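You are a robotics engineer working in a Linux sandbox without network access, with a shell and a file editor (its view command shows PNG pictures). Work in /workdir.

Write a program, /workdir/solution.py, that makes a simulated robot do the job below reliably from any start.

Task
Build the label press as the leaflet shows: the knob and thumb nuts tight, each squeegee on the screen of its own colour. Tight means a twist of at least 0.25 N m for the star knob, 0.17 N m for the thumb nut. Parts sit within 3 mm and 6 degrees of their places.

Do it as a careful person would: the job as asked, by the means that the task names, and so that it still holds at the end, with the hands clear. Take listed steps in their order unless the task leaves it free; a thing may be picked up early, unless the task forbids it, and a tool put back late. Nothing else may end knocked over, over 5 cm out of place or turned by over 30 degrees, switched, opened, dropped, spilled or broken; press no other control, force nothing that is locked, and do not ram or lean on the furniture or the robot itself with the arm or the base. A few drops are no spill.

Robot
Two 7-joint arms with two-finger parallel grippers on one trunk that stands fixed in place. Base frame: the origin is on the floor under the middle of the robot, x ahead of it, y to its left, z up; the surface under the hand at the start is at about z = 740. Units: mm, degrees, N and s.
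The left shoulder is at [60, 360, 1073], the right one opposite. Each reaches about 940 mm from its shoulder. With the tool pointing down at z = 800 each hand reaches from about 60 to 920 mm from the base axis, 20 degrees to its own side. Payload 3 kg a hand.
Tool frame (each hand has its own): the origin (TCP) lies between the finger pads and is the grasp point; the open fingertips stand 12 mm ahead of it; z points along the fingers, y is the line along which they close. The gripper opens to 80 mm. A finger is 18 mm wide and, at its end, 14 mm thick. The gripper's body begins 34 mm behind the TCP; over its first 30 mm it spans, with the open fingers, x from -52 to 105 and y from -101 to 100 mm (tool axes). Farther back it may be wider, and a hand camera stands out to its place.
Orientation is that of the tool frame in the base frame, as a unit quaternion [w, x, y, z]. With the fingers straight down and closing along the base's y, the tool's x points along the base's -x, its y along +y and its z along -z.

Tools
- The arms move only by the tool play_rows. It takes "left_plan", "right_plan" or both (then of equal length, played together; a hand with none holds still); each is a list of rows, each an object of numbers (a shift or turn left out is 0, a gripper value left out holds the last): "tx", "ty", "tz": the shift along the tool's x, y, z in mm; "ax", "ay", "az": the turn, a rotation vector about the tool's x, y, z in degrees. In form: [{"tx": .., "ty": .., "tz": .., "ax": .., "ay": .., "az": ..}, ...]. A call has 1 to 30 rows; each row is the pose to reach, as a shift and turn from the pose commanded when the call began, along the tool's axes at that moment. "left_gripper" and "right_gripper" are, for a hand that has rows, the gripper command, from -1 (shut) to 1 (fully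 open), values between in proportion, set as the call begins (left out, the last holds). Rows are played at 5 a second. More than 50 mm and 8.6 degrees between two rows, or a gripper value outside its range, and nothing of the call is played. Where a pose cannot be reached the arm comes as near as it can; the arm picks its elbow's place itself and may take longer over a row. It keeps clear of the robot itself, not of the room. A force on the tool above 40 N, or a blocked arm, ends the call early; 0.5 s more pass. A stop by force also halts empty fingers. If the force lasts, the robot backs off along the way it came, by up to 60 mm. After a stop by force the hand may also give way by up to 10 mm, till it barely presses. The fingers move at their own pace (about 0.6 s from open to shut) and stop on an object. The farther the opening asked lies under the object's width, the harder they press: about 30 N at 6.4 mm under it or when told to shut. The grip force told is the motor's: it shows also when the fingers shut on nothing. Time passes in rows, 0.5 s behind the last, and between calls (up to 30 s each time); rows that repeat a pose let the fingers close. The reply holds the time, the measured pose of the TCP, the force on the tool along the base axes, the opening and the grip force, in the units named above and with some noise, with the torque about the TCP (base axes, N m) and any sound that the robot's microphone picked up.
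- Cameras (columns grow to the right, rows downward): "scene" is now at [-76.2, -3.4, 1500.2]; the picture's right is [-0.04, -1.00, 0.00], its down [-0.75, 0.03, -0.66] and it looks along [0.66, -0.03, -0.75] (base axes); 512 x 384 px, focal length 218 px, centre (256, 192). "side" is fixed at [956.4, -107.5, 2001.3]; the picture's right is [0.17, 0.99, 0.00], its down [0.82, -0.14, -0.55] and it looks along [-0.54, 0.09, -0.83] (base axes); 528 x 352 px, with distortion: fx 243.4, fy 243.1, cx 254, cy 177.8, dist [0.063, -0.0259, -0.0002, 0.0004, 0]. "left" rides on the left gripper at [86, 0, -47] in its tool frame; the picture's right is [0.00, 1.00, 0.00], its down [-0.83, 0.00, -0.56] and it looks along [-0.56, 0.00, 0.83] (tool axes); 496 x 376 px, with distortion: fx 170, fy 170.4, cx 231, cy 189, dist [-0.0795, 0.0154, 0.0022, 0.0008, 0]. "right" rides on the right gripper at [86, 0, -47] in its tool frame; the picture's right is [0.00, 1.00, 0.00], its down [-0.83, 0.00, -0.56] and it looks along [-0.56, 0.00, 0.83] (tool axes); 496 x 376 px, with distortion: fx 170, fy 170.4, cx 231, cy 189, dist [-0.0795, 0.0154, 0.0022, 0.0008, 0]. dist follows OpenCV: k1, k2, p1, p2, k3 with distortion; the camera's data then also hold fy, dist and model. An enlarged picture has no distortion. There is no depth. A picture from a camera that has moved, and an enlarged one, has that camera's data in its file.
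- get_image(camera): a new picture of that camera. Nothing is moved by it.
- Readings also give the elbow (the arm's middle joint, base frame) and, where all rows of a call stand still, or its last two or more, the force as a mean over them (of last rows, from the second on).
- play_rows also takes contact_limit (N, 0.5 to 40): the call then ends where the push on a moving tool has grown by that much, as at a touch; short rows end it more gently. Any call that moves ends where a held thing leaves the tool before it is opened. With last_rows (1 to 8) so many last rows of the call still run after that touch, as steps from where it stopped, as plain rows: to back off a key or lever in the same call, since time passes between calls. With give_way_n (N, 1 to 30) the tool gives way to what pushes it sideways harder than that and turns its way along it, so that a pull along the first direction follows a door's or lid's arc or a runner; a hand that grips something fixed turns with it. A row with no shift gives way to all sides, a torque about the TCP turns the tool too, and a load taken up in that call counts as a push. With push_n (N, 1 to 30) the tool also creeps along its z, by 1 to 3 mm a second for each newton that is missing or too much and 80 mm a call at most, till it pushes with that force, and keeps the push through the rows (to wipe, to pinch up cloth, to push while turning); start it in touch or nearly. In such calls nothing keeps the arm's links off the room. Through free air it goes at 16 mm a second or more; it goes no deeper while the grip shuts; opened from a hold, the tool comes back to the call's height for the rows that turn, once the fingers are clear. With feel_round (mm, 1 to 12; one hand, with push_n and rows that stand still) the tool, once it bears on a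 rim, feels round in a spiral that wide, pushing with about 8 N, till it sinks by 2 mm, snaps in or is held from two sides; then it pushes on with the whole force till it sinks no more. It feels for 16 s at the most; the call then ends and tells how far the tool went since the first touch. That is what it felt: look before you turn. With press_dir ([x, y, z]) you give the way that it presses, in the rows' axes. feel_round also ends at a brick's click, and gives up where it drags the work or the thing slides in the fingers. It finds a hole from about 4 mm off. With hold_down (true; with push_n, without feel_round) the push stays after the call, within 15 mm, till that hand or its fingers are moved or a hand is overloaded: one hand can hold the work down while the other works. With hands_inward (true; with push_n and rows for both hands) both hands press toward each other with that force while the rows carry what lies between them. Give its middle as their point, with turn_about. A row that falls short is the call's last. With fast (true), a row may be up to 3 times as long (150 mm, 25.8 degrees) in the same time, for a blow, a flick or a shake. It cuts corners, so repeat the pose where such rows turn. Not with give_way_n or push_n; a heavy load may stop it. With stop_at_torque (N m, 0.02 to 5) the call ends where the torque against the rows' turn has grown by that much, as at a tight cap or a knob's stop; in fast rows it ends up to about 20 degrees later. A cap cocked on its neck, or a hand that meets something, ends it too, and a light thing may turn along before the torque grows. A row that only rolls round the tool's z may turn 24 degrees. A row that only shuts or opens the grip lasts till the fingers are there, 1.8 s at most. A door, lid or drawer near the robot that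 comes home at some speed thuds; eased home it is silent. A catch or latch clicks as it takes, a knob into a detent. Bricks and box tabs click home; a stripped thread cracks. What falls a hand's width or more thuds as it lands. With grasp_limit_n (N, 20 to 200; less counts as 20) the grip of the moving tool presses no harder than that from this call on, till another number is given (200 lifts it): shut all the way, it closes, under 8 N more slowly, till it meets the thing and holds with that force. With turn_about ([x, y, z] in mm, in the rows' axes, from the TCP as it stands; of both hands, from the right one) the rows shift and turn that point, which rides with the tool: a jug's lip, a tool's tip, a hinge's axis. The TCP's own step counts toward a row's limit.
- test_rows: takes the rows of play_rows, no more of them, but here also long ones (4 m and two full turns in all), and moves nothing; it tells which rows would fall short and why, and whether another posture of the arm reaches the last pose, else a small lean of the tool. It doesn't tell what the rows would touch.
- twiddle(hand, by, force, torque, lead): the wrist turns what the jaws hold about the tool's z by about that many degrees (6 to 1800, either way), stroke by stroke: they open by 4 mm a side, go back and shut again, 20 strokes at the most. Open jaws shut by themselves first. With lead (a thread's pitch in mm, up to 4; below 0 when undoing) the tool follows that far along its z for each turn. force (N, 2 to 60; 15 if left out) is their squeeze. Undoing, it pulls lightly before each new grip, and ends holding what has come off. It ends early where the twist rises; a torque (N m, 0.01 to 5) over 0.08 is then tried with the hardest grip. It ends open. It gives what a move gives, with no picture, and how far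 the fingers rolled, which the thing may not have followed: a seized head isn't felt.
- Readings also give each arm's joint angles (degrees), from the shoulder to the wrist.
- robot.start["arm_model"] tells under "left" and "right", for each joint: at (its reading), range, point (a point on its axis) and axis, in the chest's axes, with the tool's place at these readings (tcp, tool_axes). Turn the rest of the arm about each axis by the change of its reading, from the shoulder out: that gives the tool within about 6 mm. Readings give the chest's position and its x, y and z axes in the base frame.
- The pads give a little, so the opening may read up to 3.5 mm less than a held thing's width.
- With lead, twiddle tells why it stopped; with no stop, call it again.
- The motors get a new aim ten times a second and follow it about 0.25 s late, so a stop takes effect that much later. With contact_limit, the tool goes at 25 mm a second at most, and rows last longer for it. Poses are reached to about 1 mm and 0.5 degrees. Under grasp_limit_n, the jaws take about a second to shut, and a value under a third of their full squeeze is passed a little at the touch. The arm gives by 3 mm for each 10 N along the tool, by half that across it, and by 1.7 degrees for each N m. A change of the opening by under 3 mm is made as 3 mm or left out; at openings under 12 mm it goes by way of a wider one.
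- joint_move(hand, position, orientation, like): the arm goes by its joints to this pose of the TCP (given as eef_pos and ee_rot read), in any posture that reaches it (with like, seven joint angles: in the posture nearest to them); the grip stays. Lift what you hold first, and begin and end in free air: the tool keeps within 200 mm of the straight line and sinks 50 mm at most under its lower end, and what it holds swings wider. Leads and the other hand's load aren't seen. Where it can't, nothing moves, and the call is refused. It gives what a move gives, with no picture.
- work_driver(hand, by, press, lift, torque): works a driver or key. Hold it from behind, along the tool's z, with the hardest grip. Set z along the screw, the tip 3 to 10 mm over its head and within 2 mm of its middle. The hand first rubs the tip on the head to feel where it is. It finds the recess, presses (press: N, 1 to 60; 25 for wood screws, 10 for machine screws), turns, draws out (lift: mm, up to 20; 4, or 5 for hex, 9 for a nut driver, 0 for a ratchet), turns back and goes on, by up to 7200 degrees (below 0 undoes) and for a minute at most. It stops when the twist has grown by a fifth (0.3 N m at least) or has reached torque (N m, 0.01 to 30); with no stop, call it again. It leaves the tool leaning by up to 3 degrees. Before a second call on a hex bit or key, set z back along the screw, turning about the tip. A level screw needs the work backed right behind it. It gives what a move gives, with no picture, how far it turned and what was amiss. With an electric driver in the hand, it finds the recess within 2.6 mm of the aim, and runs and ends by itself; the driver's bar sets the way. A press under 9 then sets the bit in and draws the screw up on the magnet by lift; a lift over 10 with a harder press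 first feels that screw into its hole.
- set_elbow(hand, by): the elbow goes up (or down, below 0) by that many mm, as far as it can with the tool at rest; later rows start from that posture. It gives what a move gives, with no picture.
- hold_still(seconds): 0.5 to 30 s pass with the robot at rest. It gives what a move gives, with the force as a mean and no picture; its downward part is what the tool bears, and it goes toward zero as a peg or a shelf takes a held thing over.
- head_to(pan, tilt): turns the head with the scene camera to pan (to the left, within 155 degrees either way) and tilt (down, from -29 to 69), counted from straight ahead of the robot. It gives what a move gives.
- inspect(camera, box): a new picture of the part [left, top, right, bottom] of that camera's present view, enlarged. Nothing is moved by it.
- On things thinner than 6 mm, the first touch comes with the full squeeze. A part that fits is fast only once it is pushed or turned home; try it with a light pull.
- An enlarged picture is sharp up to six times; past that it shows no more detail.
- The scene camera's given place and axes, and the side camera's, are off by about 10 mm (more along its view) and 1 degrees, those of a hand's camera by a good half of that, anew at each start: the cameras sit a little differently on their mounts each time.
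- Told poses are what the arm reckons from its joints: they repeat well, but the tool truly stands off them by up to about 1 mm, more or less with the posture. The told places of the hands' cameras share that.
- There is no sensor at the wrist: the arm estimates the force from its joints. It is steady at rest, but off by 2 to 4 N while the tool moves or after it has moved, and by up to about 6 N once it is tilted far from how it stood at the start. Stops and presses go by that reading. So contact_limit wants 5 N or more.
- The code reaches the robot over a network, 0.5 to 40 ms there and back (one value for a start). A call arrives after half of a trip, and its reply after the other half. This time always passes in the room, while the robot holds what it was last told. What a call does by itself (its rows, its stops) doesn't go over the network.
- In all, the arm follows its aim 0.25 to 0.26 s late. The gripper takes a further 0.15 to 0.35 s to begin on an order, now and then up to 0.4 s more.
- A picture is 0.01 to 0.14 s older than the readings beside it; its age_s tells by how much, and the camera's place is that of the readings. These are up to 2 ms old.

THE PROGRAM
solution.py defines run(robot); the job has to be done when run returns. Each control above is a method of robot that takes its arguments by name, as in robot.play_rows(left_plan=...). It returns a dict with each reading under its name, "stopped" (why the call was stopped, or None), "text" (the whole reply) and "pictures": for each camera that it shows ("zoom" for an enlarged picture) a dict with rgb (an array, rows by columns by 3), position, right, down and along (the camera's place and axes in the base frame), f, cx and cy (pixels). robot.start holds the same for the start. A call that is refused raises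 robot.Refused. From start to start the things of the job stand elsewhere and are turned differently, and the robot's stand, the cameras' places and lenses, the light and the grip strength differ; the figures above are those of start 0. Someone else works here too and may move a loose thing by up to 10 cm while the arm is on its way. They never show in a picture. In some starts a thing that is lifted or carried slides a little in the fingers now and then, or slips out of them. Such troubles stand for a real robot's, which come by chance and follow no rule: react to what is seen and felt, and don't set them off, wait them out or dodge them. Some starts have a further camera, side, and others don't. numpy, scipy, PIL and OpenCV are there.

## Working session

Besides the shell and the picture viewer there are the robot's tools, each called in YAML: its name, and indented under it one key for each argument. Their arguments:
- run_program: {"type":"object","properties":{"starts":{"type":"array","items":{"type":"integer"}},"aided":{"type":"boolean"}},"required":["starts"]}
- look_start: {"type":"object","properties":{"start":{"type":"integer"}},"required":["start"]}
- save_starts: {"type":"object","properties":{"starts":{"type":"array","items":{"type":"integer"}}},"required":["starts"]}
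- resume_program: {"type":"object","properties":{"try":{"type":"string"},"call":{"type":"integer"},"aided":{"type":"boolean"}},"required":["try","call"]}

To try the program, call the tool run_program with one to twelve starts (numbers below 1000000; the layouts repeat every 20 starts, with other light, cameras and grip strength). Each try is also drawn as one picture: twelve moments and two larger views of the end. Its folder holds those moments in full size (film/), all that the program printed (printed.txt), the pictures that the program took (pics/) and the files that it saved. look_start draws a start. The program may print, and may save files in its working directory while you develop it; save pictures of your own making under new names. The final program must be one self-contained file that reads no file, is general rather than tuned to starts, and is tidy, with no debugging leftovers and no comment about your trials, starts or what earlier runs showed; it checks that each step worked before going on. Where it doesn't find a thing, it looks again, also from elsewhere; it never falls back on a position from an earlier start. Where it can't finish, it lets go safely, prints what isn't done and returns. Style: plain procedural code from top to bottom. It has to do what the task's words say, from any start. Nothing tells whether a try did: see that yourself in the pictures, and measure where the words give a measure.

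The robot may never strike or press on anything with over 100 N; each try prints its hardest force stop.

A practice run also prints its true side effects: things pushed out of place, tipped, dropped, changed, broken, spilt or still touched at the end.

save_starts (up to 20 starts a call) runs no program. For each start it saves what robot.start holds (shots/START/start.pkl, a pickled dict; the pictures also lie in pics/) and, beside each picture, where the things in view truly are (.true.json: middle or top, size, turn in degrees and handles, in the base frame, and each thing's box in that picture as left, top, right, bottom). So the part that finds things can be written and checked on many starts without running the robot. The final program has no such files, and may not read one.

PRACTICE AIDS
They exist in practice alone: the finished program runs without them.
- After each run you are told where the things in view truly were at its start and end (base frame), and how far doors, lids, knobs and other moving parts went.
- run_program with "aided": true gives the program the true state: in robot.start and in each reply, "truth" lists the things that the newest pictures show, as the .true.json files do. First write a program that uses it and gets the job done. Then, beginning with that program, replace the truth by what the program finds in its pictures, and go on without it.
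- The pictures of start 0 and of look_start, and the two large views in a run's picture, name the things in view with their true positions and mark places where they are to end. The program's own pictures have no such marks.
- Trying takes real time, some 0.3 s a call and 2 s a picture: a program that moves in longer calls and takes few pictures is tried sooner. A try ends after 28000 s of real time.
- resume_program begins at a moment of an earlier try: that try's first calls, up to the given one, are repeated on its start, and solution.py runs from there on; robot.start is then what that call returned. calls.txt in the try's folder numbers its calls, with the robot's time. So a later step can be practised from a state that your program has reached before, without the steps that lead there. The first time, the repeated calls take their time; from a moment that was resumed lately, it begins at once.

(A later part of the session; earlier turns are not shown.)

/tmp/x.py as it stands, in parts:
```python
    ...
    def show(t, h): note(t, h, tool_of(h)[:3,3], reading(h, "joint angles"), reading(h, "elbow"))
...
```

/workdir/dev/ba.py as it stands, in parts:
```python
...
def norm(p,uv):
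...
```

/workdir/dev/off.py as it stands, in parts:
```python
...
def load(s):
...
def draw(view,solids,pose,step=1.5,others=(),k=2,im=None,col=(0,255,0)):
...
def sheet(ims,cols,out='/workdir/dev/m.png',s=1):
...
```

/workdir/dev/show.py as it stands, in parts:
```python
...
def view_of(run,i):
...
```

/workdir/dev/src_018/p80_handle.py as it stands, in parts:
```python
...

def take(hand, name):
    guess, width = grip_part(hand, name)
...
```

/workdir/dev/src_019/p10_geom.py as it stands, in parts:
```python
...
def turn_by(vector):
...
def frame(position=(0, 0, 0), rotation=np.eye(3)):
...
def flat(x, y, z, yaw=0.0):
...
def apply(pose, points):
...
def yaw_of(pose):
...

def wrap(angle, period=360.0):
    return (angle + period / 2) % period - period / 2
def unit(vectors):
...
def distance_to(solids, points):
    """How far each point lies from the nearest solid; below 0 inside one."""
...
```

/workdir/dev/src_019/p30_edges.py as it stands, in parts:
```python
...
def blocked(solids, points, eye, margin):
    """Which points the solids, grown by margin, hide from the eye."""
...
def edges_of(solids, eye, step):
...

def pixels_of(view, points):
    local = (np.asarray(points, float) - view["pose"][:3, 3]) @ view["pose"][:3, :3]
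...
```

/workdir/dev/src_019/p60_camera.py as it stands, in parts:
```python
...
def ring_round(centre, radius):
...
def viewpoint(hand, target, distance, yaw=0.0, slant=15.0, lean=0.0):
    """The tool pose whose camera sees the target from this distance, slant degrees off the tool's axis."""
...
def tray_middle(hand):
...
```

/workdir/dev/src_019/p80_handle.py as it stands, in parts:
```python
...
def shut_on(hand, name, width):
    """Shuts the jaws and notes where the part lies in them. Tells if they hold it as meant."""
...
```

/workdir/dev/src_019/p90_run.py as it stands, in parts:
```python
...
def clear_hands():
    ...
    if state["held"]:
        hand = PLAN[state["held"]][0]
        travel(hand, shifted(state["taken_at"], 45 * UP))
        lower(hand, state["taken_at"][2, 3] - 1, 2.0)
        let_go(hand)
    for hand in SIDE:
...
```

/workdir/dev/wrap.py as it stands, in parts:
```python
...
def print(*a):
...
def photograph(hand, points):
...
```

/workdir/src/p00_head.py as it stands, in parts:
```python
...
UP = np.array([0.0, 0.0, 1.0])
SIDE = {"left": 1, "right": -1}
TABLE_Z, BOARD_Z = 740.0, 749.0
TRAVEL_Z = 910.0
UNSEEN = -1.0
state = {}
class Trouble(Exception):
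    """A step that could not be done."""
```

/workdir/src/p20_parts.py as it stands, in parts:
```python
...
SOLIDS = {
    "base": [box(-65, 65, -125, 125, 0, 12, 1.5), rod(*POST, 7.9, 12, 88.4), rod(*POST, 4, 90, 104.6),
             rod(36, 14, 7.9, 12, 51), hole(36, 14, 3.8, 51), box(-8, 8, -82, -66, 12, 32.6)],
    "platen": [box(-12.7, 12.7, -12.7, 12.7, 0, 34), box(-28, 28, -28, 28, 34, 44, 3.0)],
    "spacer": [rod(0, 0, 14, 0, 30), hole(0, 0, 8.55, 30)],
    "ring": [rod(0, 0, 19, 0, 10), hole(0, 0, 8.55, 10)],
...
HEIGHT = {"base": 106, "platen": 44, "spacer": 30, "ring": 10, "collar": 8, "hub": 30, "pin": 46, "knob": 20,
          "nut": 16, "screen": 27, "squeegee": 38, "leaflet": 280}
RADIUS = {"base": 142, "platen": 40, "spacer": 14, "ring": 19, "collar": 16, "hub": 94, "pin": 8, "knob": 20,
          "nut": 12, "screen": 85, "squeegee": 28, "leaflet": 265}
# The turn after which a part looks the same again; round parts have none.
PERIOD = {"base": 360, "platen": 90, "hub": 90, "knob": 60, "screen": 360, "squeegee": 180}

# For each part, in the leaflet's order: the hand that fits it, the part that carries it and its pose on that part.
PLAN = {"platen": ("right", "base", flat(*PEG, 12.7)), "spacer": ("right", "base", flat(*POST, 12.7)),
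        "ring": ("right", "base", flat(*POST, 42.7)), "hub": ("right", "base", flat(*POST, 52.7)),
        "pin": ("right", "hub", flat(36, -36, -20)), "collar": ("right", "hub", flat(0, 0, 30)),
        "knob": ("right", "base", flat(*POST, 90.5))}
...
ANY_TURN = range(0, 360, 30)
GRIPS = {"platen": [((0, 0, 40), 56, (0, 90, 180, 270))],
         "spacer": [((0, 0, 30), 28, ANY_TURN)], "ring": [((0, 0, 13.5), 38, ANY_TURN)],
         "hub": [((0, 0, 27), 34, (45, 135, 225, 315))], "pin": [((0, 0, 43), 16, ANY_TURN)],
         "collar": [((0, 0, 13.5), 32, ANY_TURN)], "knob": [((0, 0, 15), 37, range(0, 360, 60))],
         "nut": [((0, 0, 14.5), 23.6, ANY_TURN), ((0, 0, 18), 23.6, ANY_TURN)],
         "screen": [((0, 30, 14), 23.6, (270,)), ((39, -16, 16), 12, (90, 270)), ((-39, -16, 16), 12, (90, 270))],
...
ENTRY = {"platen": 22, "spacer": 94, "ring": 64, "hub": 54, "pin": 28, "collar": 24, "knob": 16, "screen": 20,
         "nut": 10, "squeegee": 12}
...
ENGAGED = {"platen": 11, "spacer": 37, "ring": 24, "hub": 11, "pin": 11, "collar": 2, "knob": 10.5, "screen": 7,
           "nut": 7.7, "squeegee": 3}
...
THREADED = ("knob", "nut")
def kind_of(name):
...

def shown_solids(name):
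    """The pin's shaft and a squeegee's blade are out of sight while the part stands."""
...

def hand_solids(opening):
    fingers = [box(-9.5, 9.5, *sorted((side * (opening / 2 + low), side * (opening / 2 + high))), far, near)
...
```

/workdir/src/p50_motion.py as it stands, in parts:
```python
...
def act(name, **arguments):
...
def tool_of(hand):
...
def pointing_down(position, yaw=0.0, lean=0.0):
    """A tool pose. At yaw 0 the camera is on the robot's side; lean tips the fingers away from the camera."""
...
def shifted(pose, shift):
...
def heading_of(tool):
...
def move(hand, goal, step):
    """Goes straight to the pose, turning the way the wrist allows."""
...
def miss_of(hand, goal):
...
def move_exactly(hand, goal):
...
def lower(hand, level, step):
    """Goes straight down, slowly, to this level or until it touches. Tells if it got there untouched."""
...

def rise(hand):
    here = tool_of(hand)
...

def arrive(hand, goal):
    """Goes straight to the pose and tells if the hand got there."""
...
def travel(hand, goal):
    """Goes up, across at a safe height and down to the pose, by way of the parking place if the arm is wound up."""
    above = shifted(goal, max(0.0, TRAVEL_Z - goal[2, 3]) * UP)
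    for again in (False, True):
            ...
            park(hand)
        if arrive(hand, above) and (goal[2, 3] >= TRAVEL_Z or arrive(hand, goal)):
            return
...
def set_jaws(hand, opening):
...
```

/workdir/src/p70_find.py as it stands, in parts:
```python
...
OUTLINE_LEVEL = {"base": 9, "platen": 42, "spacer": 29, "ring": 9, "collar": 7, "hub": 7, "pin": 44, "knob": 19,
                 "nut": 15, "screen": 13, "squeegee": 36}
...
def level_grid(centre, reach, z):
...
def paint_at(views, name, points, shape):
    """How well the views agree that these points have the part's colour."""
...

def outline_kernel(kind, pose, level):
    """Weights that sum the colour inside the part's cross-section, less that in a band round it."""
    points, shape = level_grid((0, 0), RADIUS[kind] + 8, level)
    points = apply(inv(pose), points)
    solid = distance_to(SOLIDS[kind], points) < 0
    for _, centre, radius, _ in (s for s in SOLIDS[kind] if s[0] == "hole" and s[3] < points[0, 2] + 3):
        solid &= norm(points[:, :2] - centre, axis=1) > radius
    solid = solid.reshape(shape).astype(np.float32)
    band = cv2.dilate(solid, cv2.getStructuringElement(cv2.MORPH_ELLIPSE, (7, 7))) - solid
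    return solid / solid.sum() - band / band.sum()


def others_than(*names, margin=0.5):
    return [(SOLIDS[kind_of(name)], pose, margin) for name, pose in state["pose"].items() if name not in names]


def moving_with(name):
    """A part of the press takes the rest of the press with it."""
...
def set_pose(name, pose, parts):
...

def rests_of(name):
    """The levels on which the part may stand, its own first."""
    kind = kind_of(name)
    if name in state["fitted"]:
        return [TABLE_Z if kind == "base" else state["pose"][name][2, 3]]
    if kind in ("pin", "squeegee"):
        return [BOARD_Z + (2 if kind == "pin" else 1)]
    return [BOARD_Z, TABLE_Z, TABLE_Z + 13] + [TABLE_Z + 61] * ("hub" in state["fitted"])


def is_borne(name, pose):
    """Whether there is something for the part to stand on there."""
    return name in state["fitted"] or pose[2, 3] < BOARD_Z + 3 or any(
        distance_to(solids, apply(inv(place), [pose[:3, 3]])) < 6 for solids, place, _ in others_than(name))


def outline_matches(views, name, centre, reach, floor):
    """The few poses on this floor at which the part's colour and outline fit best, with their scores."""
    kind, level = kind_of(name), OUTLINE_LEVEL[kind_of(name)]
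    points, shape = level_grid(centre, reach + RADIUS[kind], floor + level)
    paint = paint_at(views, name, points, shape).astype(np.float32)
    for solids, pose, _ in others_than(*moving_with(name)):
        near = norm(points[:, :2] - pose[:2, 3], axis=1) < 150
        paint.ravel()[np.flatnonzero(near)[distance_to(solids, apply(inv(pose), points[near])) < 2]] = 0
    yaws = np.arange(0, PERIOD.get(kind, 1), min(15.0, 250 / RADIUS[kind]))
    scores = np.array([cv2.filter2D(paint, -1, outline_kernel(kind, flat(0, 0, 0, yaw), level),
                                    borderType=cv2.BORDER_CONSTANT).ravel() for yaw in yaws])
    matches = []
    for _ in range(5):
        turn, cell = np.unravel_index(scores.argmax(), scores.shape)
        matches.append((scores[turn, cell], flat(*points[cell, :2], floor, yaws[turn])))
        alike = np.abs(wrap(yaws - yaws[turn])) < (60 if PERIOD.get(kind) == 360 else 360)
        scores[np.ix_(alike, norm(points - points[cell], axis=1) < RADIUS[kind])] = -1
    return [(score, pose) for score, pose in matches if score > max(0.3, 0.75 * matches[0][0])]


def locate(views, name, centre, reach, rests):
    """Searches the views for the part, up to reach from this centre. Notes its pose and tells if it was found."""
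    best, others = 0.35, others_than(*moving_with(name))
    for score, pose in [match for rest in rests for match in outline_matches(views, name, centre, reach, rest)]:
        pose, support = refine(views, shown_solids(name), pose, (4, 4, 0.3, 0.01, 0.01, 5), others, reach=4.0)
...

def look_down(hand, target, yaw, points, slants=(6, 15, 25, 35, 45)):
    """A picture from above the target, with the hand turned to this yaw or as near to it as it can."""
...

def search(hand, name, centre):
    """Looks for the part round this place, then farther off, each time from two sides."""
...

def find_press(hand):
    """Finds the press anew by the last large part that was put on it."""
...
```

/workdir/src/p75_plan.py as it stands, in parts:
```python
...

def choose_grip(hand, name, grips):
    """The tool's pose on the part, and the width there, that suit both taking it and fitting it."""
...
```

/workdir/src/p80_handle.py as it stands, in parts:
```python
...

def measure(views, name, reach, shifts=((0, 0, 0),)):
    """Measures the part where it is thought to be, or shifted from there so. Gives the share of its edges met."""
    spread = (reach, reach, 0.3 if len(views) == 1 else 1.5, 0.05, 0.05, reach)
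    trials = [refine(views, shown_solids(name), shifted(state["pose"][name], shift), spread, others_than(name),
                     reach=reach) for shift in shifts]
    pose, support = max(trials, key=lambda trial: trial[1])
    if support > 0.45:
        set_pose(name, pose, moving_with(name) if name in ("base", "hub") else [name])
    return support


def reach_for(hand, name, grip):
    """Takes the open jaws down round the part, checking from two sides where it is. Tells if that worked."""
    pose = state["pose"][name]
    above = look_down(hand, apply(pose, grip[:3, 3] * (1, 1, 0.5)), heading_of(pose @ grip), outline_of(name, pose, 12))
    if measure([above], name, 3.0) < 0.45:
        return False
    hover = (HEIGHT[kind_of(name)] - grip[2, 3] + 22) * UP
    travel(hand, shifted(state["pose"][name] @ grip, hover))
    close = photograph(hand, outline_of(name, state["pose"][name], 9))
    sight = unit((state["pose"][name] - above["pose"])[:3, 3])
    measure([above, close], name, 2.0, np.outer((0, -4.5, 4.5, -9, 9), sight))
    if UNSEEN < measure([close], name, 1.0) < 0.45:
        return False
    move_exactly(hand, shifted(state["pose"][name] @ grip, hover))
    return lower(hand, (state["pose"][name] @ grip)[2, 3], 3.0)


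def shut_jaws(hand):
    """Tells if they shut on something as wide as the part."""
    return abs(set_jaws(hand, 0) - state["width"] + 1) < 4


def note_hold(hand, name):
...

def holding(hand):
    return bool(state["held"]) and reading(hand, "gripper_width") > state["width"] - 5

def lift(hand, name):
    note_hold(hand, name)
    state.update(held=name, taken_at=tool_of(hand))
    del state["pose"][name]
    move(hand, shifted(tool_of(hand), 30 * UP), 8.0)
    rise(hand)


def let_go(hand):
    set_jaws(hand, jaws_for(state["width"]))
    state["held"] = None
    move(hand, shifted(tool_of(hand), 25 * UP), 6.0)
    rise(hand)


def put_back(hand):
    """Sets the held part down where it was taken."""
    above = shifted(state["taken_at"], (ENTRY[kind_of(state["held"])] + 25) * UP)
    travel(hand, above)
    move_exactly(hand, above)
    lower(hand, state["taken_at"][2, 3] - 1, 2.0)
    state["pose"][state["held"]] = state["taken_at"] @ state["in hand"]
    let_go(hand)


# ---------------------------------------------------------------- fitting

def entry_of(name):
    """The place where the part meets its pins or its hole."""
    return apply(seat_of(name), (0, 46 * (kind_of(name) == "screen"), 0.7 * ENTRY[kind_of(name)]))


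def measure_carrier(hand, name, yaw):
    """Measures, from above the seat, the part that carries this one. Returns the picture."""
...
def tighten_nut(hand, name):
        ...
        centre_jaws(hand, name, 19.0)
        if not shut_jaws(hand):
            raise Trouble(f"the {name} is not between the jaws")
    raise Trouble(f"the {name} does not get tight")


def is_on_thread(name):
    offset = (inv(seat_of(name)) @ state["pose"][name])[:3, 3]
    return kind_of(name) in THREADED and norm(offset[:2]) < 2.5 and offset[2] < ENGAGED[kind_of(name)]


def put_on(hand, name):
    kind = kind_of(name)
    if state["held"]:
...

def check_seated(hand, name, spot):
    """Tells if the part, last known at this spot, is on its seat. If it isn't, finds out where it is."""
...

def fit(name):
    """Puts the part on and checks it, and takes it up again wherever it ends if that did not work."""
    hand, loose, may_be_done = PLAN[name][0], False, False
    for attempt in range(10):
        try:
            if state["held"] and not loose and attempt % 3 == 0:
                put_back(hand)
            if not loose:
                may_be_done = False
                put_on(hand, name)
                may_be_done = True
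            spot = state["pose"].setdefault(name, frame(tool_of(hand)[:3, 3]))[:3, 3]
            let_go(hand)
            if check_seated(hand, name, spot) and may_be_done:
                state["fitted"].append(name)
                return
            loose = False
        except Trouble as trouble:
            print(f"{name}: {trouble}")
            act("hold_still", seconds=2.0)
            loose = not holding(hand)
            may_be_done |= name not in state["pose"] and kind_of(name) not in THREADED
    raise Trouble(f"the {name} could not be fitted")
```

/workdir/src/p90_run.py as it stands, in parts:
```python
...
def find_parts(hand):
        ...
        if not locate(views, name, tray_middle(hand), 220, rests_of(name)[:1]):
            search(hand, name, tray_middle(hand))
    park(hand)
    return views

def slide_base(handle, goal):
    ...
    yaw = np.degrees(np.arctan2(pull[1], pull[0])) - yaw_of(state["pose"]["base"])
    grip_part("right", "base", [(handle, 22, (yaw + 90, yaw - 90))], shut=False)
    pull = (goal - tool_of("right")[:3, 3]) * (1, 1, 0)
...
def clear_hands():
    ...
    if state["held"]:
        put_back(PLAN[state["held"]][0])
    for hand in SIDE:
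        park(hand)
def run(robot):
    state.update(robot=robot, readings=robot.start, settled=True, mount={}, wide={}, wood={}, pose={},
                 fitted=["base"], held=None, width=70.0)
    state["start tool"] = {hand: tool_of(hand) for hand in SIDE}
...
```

View /workdir/dev/m.png

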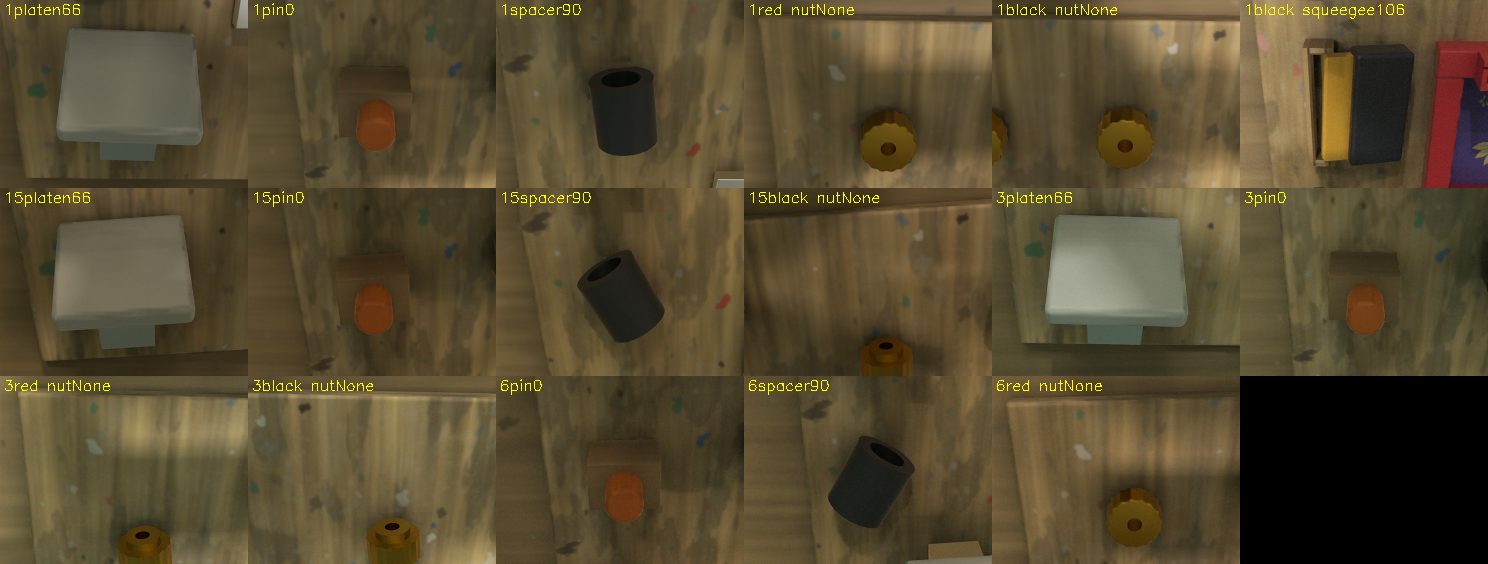

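```bash
cd /workdir; cp -r src dev/src_022; python3 - <<'E'
def sub(f,a,b):
    s=open(f).read(); assert s.count(a)==1,(f,a,s.count(a)); open(f,'w').write(s.replace(a,b))
def cut(f,a,b,new):
    s=open(f).read(); i=s.index(a); j=s.index(b,i) if b else len(s); open(f,'w').write(s[:i]+new+s[j:])
sub('src/p10_geom.py','def wrap(angle','''def tilt_of(pose):
    return np.degrees(np.arccos(np.clip(pose[2, 2], -1, 1)))


def wrap(angle''')
f='src/p20_parts.py'
sub(f,'''"squeegee": 180}
''','''"squeegee": 180}
# The tilts at which a part may come to lie after a fall.
TILTS = {"platen": (66, 180), "spacer": (90,), "pin": (90,), "knob": (90, 180), "nut": (90, 180), "squeegee": (90, 106)}
# These stand in holders, so far over the board, and can't stand by themselves.
HOLDER = {"pin": 2, "squeegee": 1}
''')
sub(f,'''"knob": [((0, 0, 15), 37, range(0, 360, 60))],
''','''
         "knob": [((0, 0, 15), 37, range(0, 360, 60)), ((0, 0, 15), 39, range(30, 360, 60))],
''')
sub(f,'ANY_TURN)], \n','ANY_TURN)],\n')
cut(f,'def shown_solids','def hand_solids','''def is_fallen(pose):
    return tilt_of(pose) > 25


def painted_solids(kind):
    """The part without the pin's shaft or a squeegee's blade, which are also out of sight while it stands."""
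    return SOLIDS[kind][kind in HOLDER:]


def shown_solids(name, pose):
    return SOLIDS[kind_of(name)] if is_fallen(pose) else painted_solids(kind_of(name))


def middle_of(name, pose):
    kind = kind_of(name)
    return apply(pose, (0, 0, {"platen": 36, "pin": 36, "squeegee": 25}.get(kind, HEIGHT[kind] / 2)))


''')
sub('src/p30_edges.py','def pixels_of(','''def lowest_level(name, pose):
    return apply(pose, edges_of(SOLIDS[kind_of(name)], apply(inv(pose), (1e5, 7e4, 0)), 2.0)[0])[:, 2].min()


def pixels_of(''')
f='src/p50_motion.py'
cut(f,'def rise(hand)','def arrive','''def lifted(pose):
    """The pose at the height for travel at least, or higher by as much as the camera hangs under the fingers."""
    lowest = min(pose[2, 3], apply(pose, (110, 0, -44))[2])
    return shifted(pose, max(0.0, TRAVEL_Z - lowest) * UP)


def rise(hand):
    if miss_of(hand, lifted(tool_of(hand)))[0] > 5:
        move(hand, lifted(tool_of(hand)), 25.0)


''')
sub(f,'above = shifted(goal, max(0.0, TRAVEL_Z - goal[2, 3]) * UP)','above = lifted(goal)')
sub(f,'(goal[2, 3] >= TRAVEL_Z or arrive(hand, goal))','(goal[2, 3] > above[2, 3] - 1 or arrive(hand, goal))')
f='src/p70_find.py'
cut(f,'def outline_kernel','def others_than','''def outline_kernel(kind, pose, level):
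    """Weights that sum the colour inside the part's outline at this level, less that in a band round it."""
    points, shape = level_grid((0, 0), RADIUS[kind] + 10, level)
    if is_fallen(pose):
        solid = blocked(painted_solids(kind), apply(inv(pose), points - 50 * UP), apply(inv(pose), 1e5 * UP), 0.0)
    else:
        points = apply(inv(pose), points)
        solid = distance_to(SOLIDS[kind], points) < 0
        for _, centre, radius, _ in (s for s in SOLIDS[kind] if s[0] == "hole" and s[3] < points[0, 2] + 3):
            solid &= norm(points[:, :2] - centre, axis=1) > radius
    solid = solid.reshape(shape).astype(np.float32)
    band = cv2.dilate(solid, cv2.getStructuringElement(cv2.MORPH_ELLIPSE, (7, 7))) - solid
    return solid / solid.sum() - band / band.sum()


''')
cut(f,'def rests_of','def look_down','''def rests_of(name):
    """The poses over the origin in which the part may rest, the one that it starts in first."""
    kind = kind_of(name)
    if name in state["fitted"]:
        return [flat(0, 0, TABLE_Z if kind == "base" else state["pose"][name][2, 3])]
    floors = [BOARD_Z, TABLE_Z, TABLE_Z + 13] + [TABLE_Z + 61] * ("hub" in state["fitted"])
    rests = [flat(0, 0, floor) for floor in ([BOARD_Z + HOLDER[kind]] if kind in HOLDER else floors)]
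    for floor, tilt in itertools.product(floors, TILTS.get(kind, ())):
        pose = frame(rotation=turn_by([tilt, 0, 0]))
        pose = shifted(pose, -middle_of(name, pose))
        rests.append(shifted(pose, (floor - lowest_level(name, pose)) * UP))
    return rests


def is_borne(name, pose):
    """Whether there is something for the part to rest on there."""
    foot = np.r_[middle_of(name, pose)[:2], lowest_level(name, pose)]
    return name in state["fitted"] or foot[2] < BOARD_Z + 3 or any(
        distance_to(solids, apply(inv(place), [foot])) < 6 for solids, place, _ in others_than(name))


def outline_matches(views, name, centre, reach, rest):
    """The few poses, resting so, at which the part's colour and outline fit best, with their scores."""
    kind = kind_of(name)
    level = middle_of(name, rest)[2] if is_fallen(rest) else rest[2, 3] + OUTLINE_LEVEL[kind]
    points, shape = level_grid(centre, reach + RADIUS[kind], level)
    paint = paint_at(views, name, points, shape).astype(np.float32)
    for solids, pose, _ in others_than(*moving_with(name)):
        near = norm(points[:, :2] - pose[:2, 3], axis=1) < 150
        paint.ravel()[np.flatnonzero(near)[distance_to(solids, apply(inv(pose), points[near])) < 2]] = 0
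    period = 360 if 0 < tilt_of(rest) < 179 else PERIOD.get(kind, 1)
    yaws = np.arange(0, period, min(15.0, 250 / RADIUS[kind]))
    scores = np.array([cv2.filter2D(paint, -1, outline_kernel(kind, flat(0, 0, 0, yaw) @ rest, level),
                                    borderType=cv2.BORDER_CONSTANT).ravel() for yaw in yaws])
    matches = []
    for _ in range(5):
        turn, cell = np.unravel_index(scores.argmax(), scores.shape)
        matches.append((scores[turn, cell], flat(*points[cell, :2], 0, yaws[turn]) @ rest))
        alike = np.abs(wrap(yaws - yaws[turn])) < (60 if period == 360 else 360)
        scores[np.ix_(alike, norm(points - points[cell], axis=1) < RADIUS[kind])] = -1
    return [(score, pose) for score, pose in matches if score > max(0.3, 0.75 * matches[0][0])]


def locate(views, name, centre, reach, rests, slack=0.0):
    """Searches the views for the part, up to reach from this centre. Notes its pose and tells if it was found.

    slack is how far, in mm, the part may lie higher or lower at one side than in these rests.
    """
    best, others = 0.35, others_than(*moving_with(name))
    for score, pose in [match for rest in rests for match in outline_matches(views, name, centre, reach, rest)]:
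        spread = (4, 4, 0.3 + slack, 0.01 + 2 * slack, 0.01 + 2 * slack, 15 if is_fallen(pose) else 5)
        pose, support = refine(views, shown_solids(name, pose), pose, spread, others, frame(middle_of(name, pose)), 4.0)
        if score ** 0.5 * support > best and is_borne(name, pose):
            best = score ** 0.5 * support
            set_pose(name, flat(*pose[:3, 3], yaw_of(pose)) if tilt_of(pose) < 3 else pose, moving_with(name))
    return best > 0.35


''')
cut(f,'def search(hand','def find_press','''def look_closer(hand, name):
    """Looks from three sides how the part lies, and tells if it is there."""
    middle = middle_of(name, state["pose"][name])
    views = [look_down(hand, middle, yaw * SIDE[hand], ring_round(middle, RADIUS[kind_of(name)] + 35), (25, 35, 15, 45))
             for yaw in (-100, -10, 70)]
    return locate(views, name, middle, 25, rests_of(name), 2.0)


def search(hand, name, centre):
    """Looks for the part round this place, then farther off, each time from two sides."""
    for offset in ((0, 0), (-130, 0), (0, 150), (0, -150), (110, 0)):
        spot, views = np.r_[centre[:2] + offset, BOARD_Z], []
        for yaw in (0, -85 * SIDE[hand]):
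            pose = viewpoint(hand, spot, 290, yaw, 20)
            if free_to_turn(hand, pose):
                travel(hand, pose)
                views.append(photograph(hand, ring_round(spot, 180)))
        if views and locate(views, name, spot, 170, rests_of(name)) and (name in state["fitted"] or look_closer(hand, name)):
            return
    raise Trouble(f"the {name} was not found")


''')
f='src/p75_plan.py'
cut(f,'def choose_grip',None,'''def plain_grips(ways):
    """The tool's poses on the part for these ways to hold it, each with the width there and a cost by its rank."""
    return [(pointing_down(point, yaw), width, 2.0 * (rank > 0))
            for rank, (point, width, yaws) in enumerate(ways) for yaw in yaws]


def leaning_grips(name):
    """Grips with the hand leaning, the jaws closing level and all of it just clear of what the part lies on."""
    pose, grips = state["pose"][name], []
    floor = min(BOARD_Z, lowest_level(name, pose))
    for (grip, width, _), lean in itertools.product(plain_grips(GRIPS[kind_of(name)]), range(-180, 180, 8)):
        tool = pose @ grip @ frame(rotation=turn_by([0, lean, 0]))
        if tool[2, 2] < -0.55 and abs(tool[2, 1]) < 0.25:
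            rise = max(0.0, floor + 1 - apply(tool, hand_points(width))[:, 2].min())
            if rise < 10:
                grips.append((inv(pose) @ shifted(tool, rise * UP), width, rise / 10))
    return grips


def tilt_left(grip):
    """How far from upright the part held so must be let go, the hand leaning as far as a table allows."""
    return min(tilt_of(pointing_down((0, 0, 0), 0, lean) @ inv(grip)) for lean in range(-25, 50, 5))


def choose_grip(hand, name, grips, cost_after):
    """Of these grips the one that suits both taking the part and what comes after, or None if there is no room.

    A grip counts as worse for each time that it has been tried on this part.
    """
    best, choice = np.inf, None
    for grip, width, cost in grips:
        tool = state["pose"][name] @ grip
        cost += awkwardness(hand, tool, jaws_for(width), state["pose"]) + 3 * view_is_barred(hand, tool, name)
        cost += sum(np.trace(tried[:3, :3].T @ tool[:3, :3]) > 2.9 for tried in state["tried"]) / 2
        if cost < best and cost + cost_after(grip, width) < best:
            best, choice = cost + cost_after(grip, width), (grip, width)
    return choice


def free_spot(name):
    """Of the places that parts as large have left on the board, the one with the most room round it."""
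    def room(spot):
        return min(distance_to(solids, apply(inv(pose), [spot, spot + 55 * UP])).min() for solids, pose, _ in others_than(name))

    spots = [home for part, home in state["home"].items() if PLAN[part][0] == PLAN[name][0]
             and RADIUS[kind_of(part)] >= RADIUS[kind_of(name)] and part in state["fitted"] + [name]]
    return max(spots, key=room)


def pose_to_set_down(hand, name):
    """The tool's pose that has the held part on a free spot, as nearly upright as can be."""
    spot, opening, options = free_spot(name), jaws_for(state["width"]), []
    for yaw, lean in itertools.product(ANY_TURN, range(-30, 55, 5)):
        tool = pointing_down((0, 0, 0), yaw, lean)
        part = tool @ state["in hand"]
        lowest = lowest_level(name, part)
        fall = max(0.0, lowest + 1 - apply(tool, hand_points(opening))[:, 2].min())
        tool = shifted(tool, spot - middle_of(name, part) * (1, 1, 0) + (fall - lowest) * UP)
        options.append((awkwardness(hand, tool, opening, state["pose"]) + tilt_of(part) / 10 + fall / 4, tool))
    cost, tool = min(options, key=lambda option: option[0])
    if cost == np.inf:
        raise Trouble(f"there is no room to set the {name} down")
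    return tool
''')
f='src/p80_handle.py'
cut(f,'def measure(','def shut_jaws','''def measure(views, name, reach, shifts=((0, 0, 0),)):
    """Measures the part where it is thought to be, or shifted from there so. Gives the share of its edges met."""
    spread = (reach, reach, 0.3 if len(views) == 1 else 1.5, 0.05, 0.05, reach)
    starts = [shifted(state["pose"][name], shift) for shift in shifts]
    trials = [refine(views, shown_solids(name, pose), pose, spread, others_than(name), frame(middle_of(name, pose)), reach)
              for pose in starts]
    pose, support = max(trials, key=lambda trial: trial[1])
    if support > 0.45:
        set_pose(name, pose, moving_with(name) if name in ("base", "hub") else [name])
    return support


def reach_for(hand, name, grip, width):
    """Takes the open jaws down round the part, checking from two sides where it is."""
    pose, state["width"] = state["pose"][name], width
    set_jaws(hand, jaws_for(width))
    above = look_down(hand, apply(pose, grip[:3, 3] * (1, 1, 0.5)), heading_of(pose @ grip), outline_of(name, pose, 12))
    if measure([above], name, 3.0) < 0.45:
        raise Trouble(f"the {name} is not where it was")
    hover = (HEIGHT[kind_of(name)] - grip[2, 3] + (42 if is_fallen(pose) else 22)) * UP
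    travel(hand, shifted(state["pose"][name] @ grip, hover))
    close = photograph(hand, outline_of(name, state["pose"][name], 9))
    sight = unit((state["pose"][name] - above["pose"])[:3, 3])
    measure([above, close], name, 2.0, np.outer((0, -4.5, 4.5, -9, 9), sight))
    if UNSEEN < measure([close], name, 1.0) < 0.45:
        raise Trouble(f"the {name} is not where it was")
    goal = state["pose"][name] @ grip
    move_exactly(hand, shifted(goal, hover))
    if not lower(hand, goal[2, 3], 3.0) and miss_of(hand, goal)[0] > 3:
        raise Trouble(f"something is in the way at the {name}")


''')
cut(f,'def shut_jaws','def holding','''def shut_on(hand, name):
    if abs(set_jaws(hand, 0) - state["width"] + 1) > 4:
        raise Trouble(f"the {name} is not between the jaws")


def note_hold(hand, name):
    """Looks where the part lies in the shut jaws."""
    last = state["pose"][name]
    view = photograph(hand, outline_of(name, last))
    pose, support = refine([view], shown_solids(name, last), last, (0.3, 2, 0.3, 0.1, 0.1, 3), others_than(name),
                           flat(*view["tool"][:3, 3], heading_of(view["tool"])))
    state["in hand"] = inv(view["tool"]) @ (pose if support > 0.4 else last)


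''')
cut(f,'def lift(','def let_go','''def lift(hand, name):
    note_hold(hand, name)
    state.update(held=name, taken_at=tool_of(hand))
    del state["pose"][name]
    move(hand, shifted(tool_of(hand), 30 * UP), 8.0)
    rise(hand)


def take(hand, name):
    """Grips the part and lifts it, unless it is on its thread already. Notes if it must first be set down anew."""
    kind, pose = kind_of(name), state["pose"][name]
    on_thread = is_on_thread(name)

    def fitting(grip, width):
        return best_turn(hand, name, grip, width)[0]

    ways = GRIPS[kind][on_thread and kind == "nut":]
    choice = None if is_fallen(pose) else choose_grip(hand, name, plain_grips(ways), fitting)
    if not choice and kind in HOLDER:
        choice = choose_grip(hand, name, leaning_grips(name), fitting)
    state["to set down"] = not choice
    if not choice and kind not in HOLDER and not on_thread:
        choice = choose_grip(hand, name, leaning_grips(name), lambda grip, _: tilt_left(grip) / 10)
    if not choice:
        raise Trouble(f"there is no room to grip the {name}")
    state["tried"].append(pose @ choice[0])
    reach_for(hand, name, *choice)
    shut_on(hand, name)
    if not on_thread:
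        lift(hand, name)


''')
cut(f,'def put_back','# -----','''def set_down(hand, tool):
    """Lowers the held part till it touches, with the tool at this pose, and lets go."""
    name = state["held"]
    above = shifted(tool, (ENTRY[kind_of(name)] + 15) * UP)
    travel(hand, above)
    move_exactly(hand, above)
    lower(hand, tool[2, 3] - 1, 2.0)
    state["pose"][name] = tool @ state["in hand"]
    let_go(hand)


''')
sub(f,'''        if not shut_jaws(hand):
            raise Trouble(f"the {name} is not between the jaws")
    raise''','''        shut_on(hand, name)
    raise''')
cut(f,'def is_on_thread','def check_seated','''def put_on(hand, name, anew):
    """One go at the part; with anew, a part that is still held is first put back. Tells if it was put on."""
    if not state["held"]:
        take(hand, name)
    elif anew:
        set_down(hand, state["taken_at"])
        return False
    if state["to set down"]:
        set_down(hand, pose_to_set_down(hand, name))
        return False
    if state["held"]:
        insert(hand, name)
    if name == "knob":
        tighten_knob(hand)
    elif kind_of(name) == "nut":
        tighten_nut(hand, name)
    return True


''')
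sub(f,'def take(hand','''def is_on_thread(name):
    pose = inv(seat_of(name)) @ state["pose"][name]
    return (kind_of(name) in THREADED and norm(pose[:2, 3]) < 2.5 and abs(pose[2, 3]) < ENGAGED[kind_of(name)]
            and not is_fallen(pose))


def take(hand''')
cut(f,'def fit(name)',None,'''def fit(name):
    """Puts the part on and checks it, and takes it up again wherever it ends if that did not work."""
    hand, loose, may_be_done = PLAN[name][0], False, False
    state["tried"] = []
    for attempt in range(15):
        try:
            if not loose:
                may_be_done = False
                may_be_done = put_on(hand, name, attempt % 3 == 2)
            spot = state["pose"].setdefault(name, frame(tool_of(hand)[:3, 3]))[:3, 3]
            let_go(hand)
            if check_seated(hand, name, spot) and may_be_done:
                state["fitted"].append(name)
                return
            loose = False
        except Trouble as trouble:
            print(f"{name}: {trouble}")
            act("hold_still", seconds=2.0)
            loose = not holding(hand)
            may_be_done |= name not in state["pose"] and kind_of(name) not in THREADED
    raise Trouble(f"the {name} could not be fitted")
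''')
sub(f,'''    state["pose"][name] = tool @ state["in hand"]
    let_go(hand)
''','''    state["held"], state["pose"][name] = None, tool @ state["in hand"]
''')
sub(f,'with the tool at this pose, and lets go.','with the tool at this pose.')
f='src/p90_run.py'
cut(f,'    grip_part("right", "base"','    except Trouble','''    choice = choose_grip("right", "base", plain_grips([(handle, 22, (yaw + 90, yaw - 90))]), lambda *_: 0.0)
    if not choice:
        raise Trouble("there is no room to take hold of the base")
    try:
        reach_for("right", "base", *choice)
        pull = (goal - tool_of("right")[:3, 3]) * (1, 1, 0)
        move("right", shifted(tool_of("right"), pull + 8 * unit(pull)), 5.0)
        move("right", shifted(tool_of("right"), -7 * unit(pull)), 3.0)
''')
sub(f,'''            search(hand, name, tray_middle(hand))
''','''            search(hand, name, tray_middle(hand))
        state["home"][name] = np.r_[state["pose"][name][:2, 3], BOARD_Z]
''')
sub(f,'        put_back(PLAN[state["held"]][0])\n','''        hand = PLAN[state["held"]][0]
        set_down(hand, state["taken_at"])
        let_go(hand)
''')
sub(f,'''pose={},
                 fitted=["base"], held=None,''','''pose={}, home={},
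                 fitted=["base"], tried=[], held=None,''')
E
cat > dev/f1.py <<'E'
_n=__name__;__name__='x';exec(open('/workdir/dev/show.py').read());__name__=_n
import time
ims=[]
_r=refine
for run in sorted(glob.glob('/workdir/runs/022_*')):
    for d in pickle.load(open(run+'/drops.pkl','rb')):
        n=d['name']
        if d['truth'] and d['truth']['tilt']<5 and n in('blue squeegee','yellow squeegee','black squeegee'): continue
        far=[view_of(run,i) for i in d['far']]; near=[view_of(run,i) for i in d['near']]
        state.update(far[0]['state']); t=time.time()
        ok=locate(far,n,d['home'][:3,3],170,rests_of(n)); t1=time.time()-t
        if not ok: print(run[-2:],n,'far miss'); continue
        p0=state['pose'][n]; L=[]
        def refine(*a):
            p,s=_r(*a); L.append((round(tilt_of(a[2])),round(s,2))); return p,s
        ok=locate(near,n,middle_of(n,p0),25,rests_of(n),2.0); p=state['pose'][n]; refine=_r
        c=apply(p,(0,0,HEIGHT[kind_of(n)]/2))
        print(run[-2:],n,'far',round(tilt_of(p0)),'near',ok,round(tilt_of(p)),'true',d['truth'] and (d['truth']['tilt'],(c-d['truth']['centre']).round(0)),round(lowest_level(n,p)),{k:max(s for t,s in L if t==k) for k,_ in L},f'{t1:.0f}s {time.time()-t:.0f}s')
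        if tilt_of(p)>3 or tilt_of(p0)>3:
            v=near[0]; im=v['rgb'].copy(); draw(v,SOLIDS[kind_of(n)],p,1.5,[],1,im,(255,0,255)); ims.append(cv2.resize(im,None,fx=.6,fy=.6,interpolation=cv2.INTER_AREA))
sheet(ims,5)
E
head -12 dev/off.py | cut -c1-150; cd dev; python3 f1.py
```

```text
import sys,pickle,glob,time
for f in sorted(glob.glob('/workdir/src/p[0-8]*.py')): exec(compile(open(f).read(),f,'exec'))
from PIL import Image
np.set_printoptions(suppress=True,linewidth=170)
STARTS=(0,2,5,7,8,10,13,16)
def load(s):
    d=pickle.load(open(f'/workdir/runs/007_start{s}/survey.pkl','rb'))
    for h in SIDE:
        for v in d[h]:
            n=make_view(v['pic'],v['pose']);n['screened']=v['screened'];v.update(n);v['rgb']=v['pic']['rgb']
    d['T']={t['name']:t for t in d['truth']}
    return d
t1 platen far 66 near True 66 true (66, array([1., 1., 0.])) 750 {0: 0.33, 66: 0.99, 180: 0.29} 5s 10s
t1 pin far 0 near True 0 true (0, array([1., 1., 0.])) 751 {0: 0.91} 1s 2s
t1 knob far 0 near True 0 true (0, array([0., 1., 1.])) 750 {0: 0.89, 90: 0.39, 180: 0.6} 4s 9s
t1 spacer far 90 near True 90 true (90, array([1., 1., 1.])) 749 {0: 0.21, 90: 0.95} 2s 5s
t1 red nut far 0 near True 0 true None 750 {0: 0.87, 90: 0.5, 180: 0.59} 3s 7s
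t1 black nut far 0 near False 0 true None 749 {90: 0.61} 4s 4s
t1 red squeegee far 0 near True 0 true (0, array([-1., -1., -0.])) 750 {0: 0.89} 4s 5s
t1 black squeegee far 106 near True 106 true (106, array([ 0.,  0., -0.])) 749 {90: 0.76, 106: 0.76} 4s 7s
15 platen far 66 near True 66 true (66, array([ 1., -1.,  0.])) 749 {0: 0.36, 66: 0.99, 180: 0.32} 5s 9s
15 pin far 0 near True 0 true (0, array([ 0.,  0., -0.])) 751 {0: 0.92} 1s 2s
15 knob far 0 near True 0 true (0, array([ 0., -0.,  0.])) 749 {0: 0.94, 90: 0.35, 180: 0.59} 4s 9s
15 spacer far 90 near True 90 true (90, array([ 1., -0.,  0.])) 748 {0: 0.3, 90: 0.95} 2s 5s
15 black nut far 0 near False 0 true None 749 {} 3s 3s
15 red squeegee far 0 near True 0 true (0, array([-1.,  1., -0.])) 750 {0: 0.99} 4s 5s
t3 platen far 66 near True 66 true (66, array([ 0., -0., -1.])) 748 {0: 0.38, 66: 0.98, 180: 0.41} 4s 9s
t3 pin far 0 near True 0 true (0, array([ 1., -0., -2.])) 749 {0: 0.94} 1s 1s
t3 knob far 0 near True 0 true (0, array([ 0., -1., -1.])) 748 {0: 0.96, 90: 0.36, 180: 0.6} 4s 8s
t3 spacer far 0 near True 0 true (0, array([ 1., -0., -1.])) 748 {0: 0.95} 2s 3s
t3 red nut far 90 near True 90 true None 749 {0: 0.59, 90: 0.74, 180: 0.55} 2s 5s
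t3 black nut far 90 near False 90 true None 749 {} 3s 3s
t3 red squeegee far 0 near True 0 true (0, array([-1., -0., -1.])) 749 {0: 0.99} 4s 5s
t6 pin far 0 near True 0 true (0, array([ 0.,  1., -1.])) 750 {0: 0.91} 1s 1s
t6 knob far 0 near True 0 true (0, array([-1.,  1., -1.])) 748 {0: 0.95, 90: 0.37, 180: 0.61} 4s 8s
t6 spacer far 90 near True 90 true (90, array([ 0.,  1., -1.])) 747 {0: 0.32, 90: 0.93} 2s 5s
t6 red nut far 0 near True 0 true None 748 {0: 0.82, 90: 0.47, 180: 0.56} 3s 6s
t6 red squeegee far 0 near True 0 true (0, array([-0.,  0., -0.])) 750 {0: 0.99} 4s 4s
```

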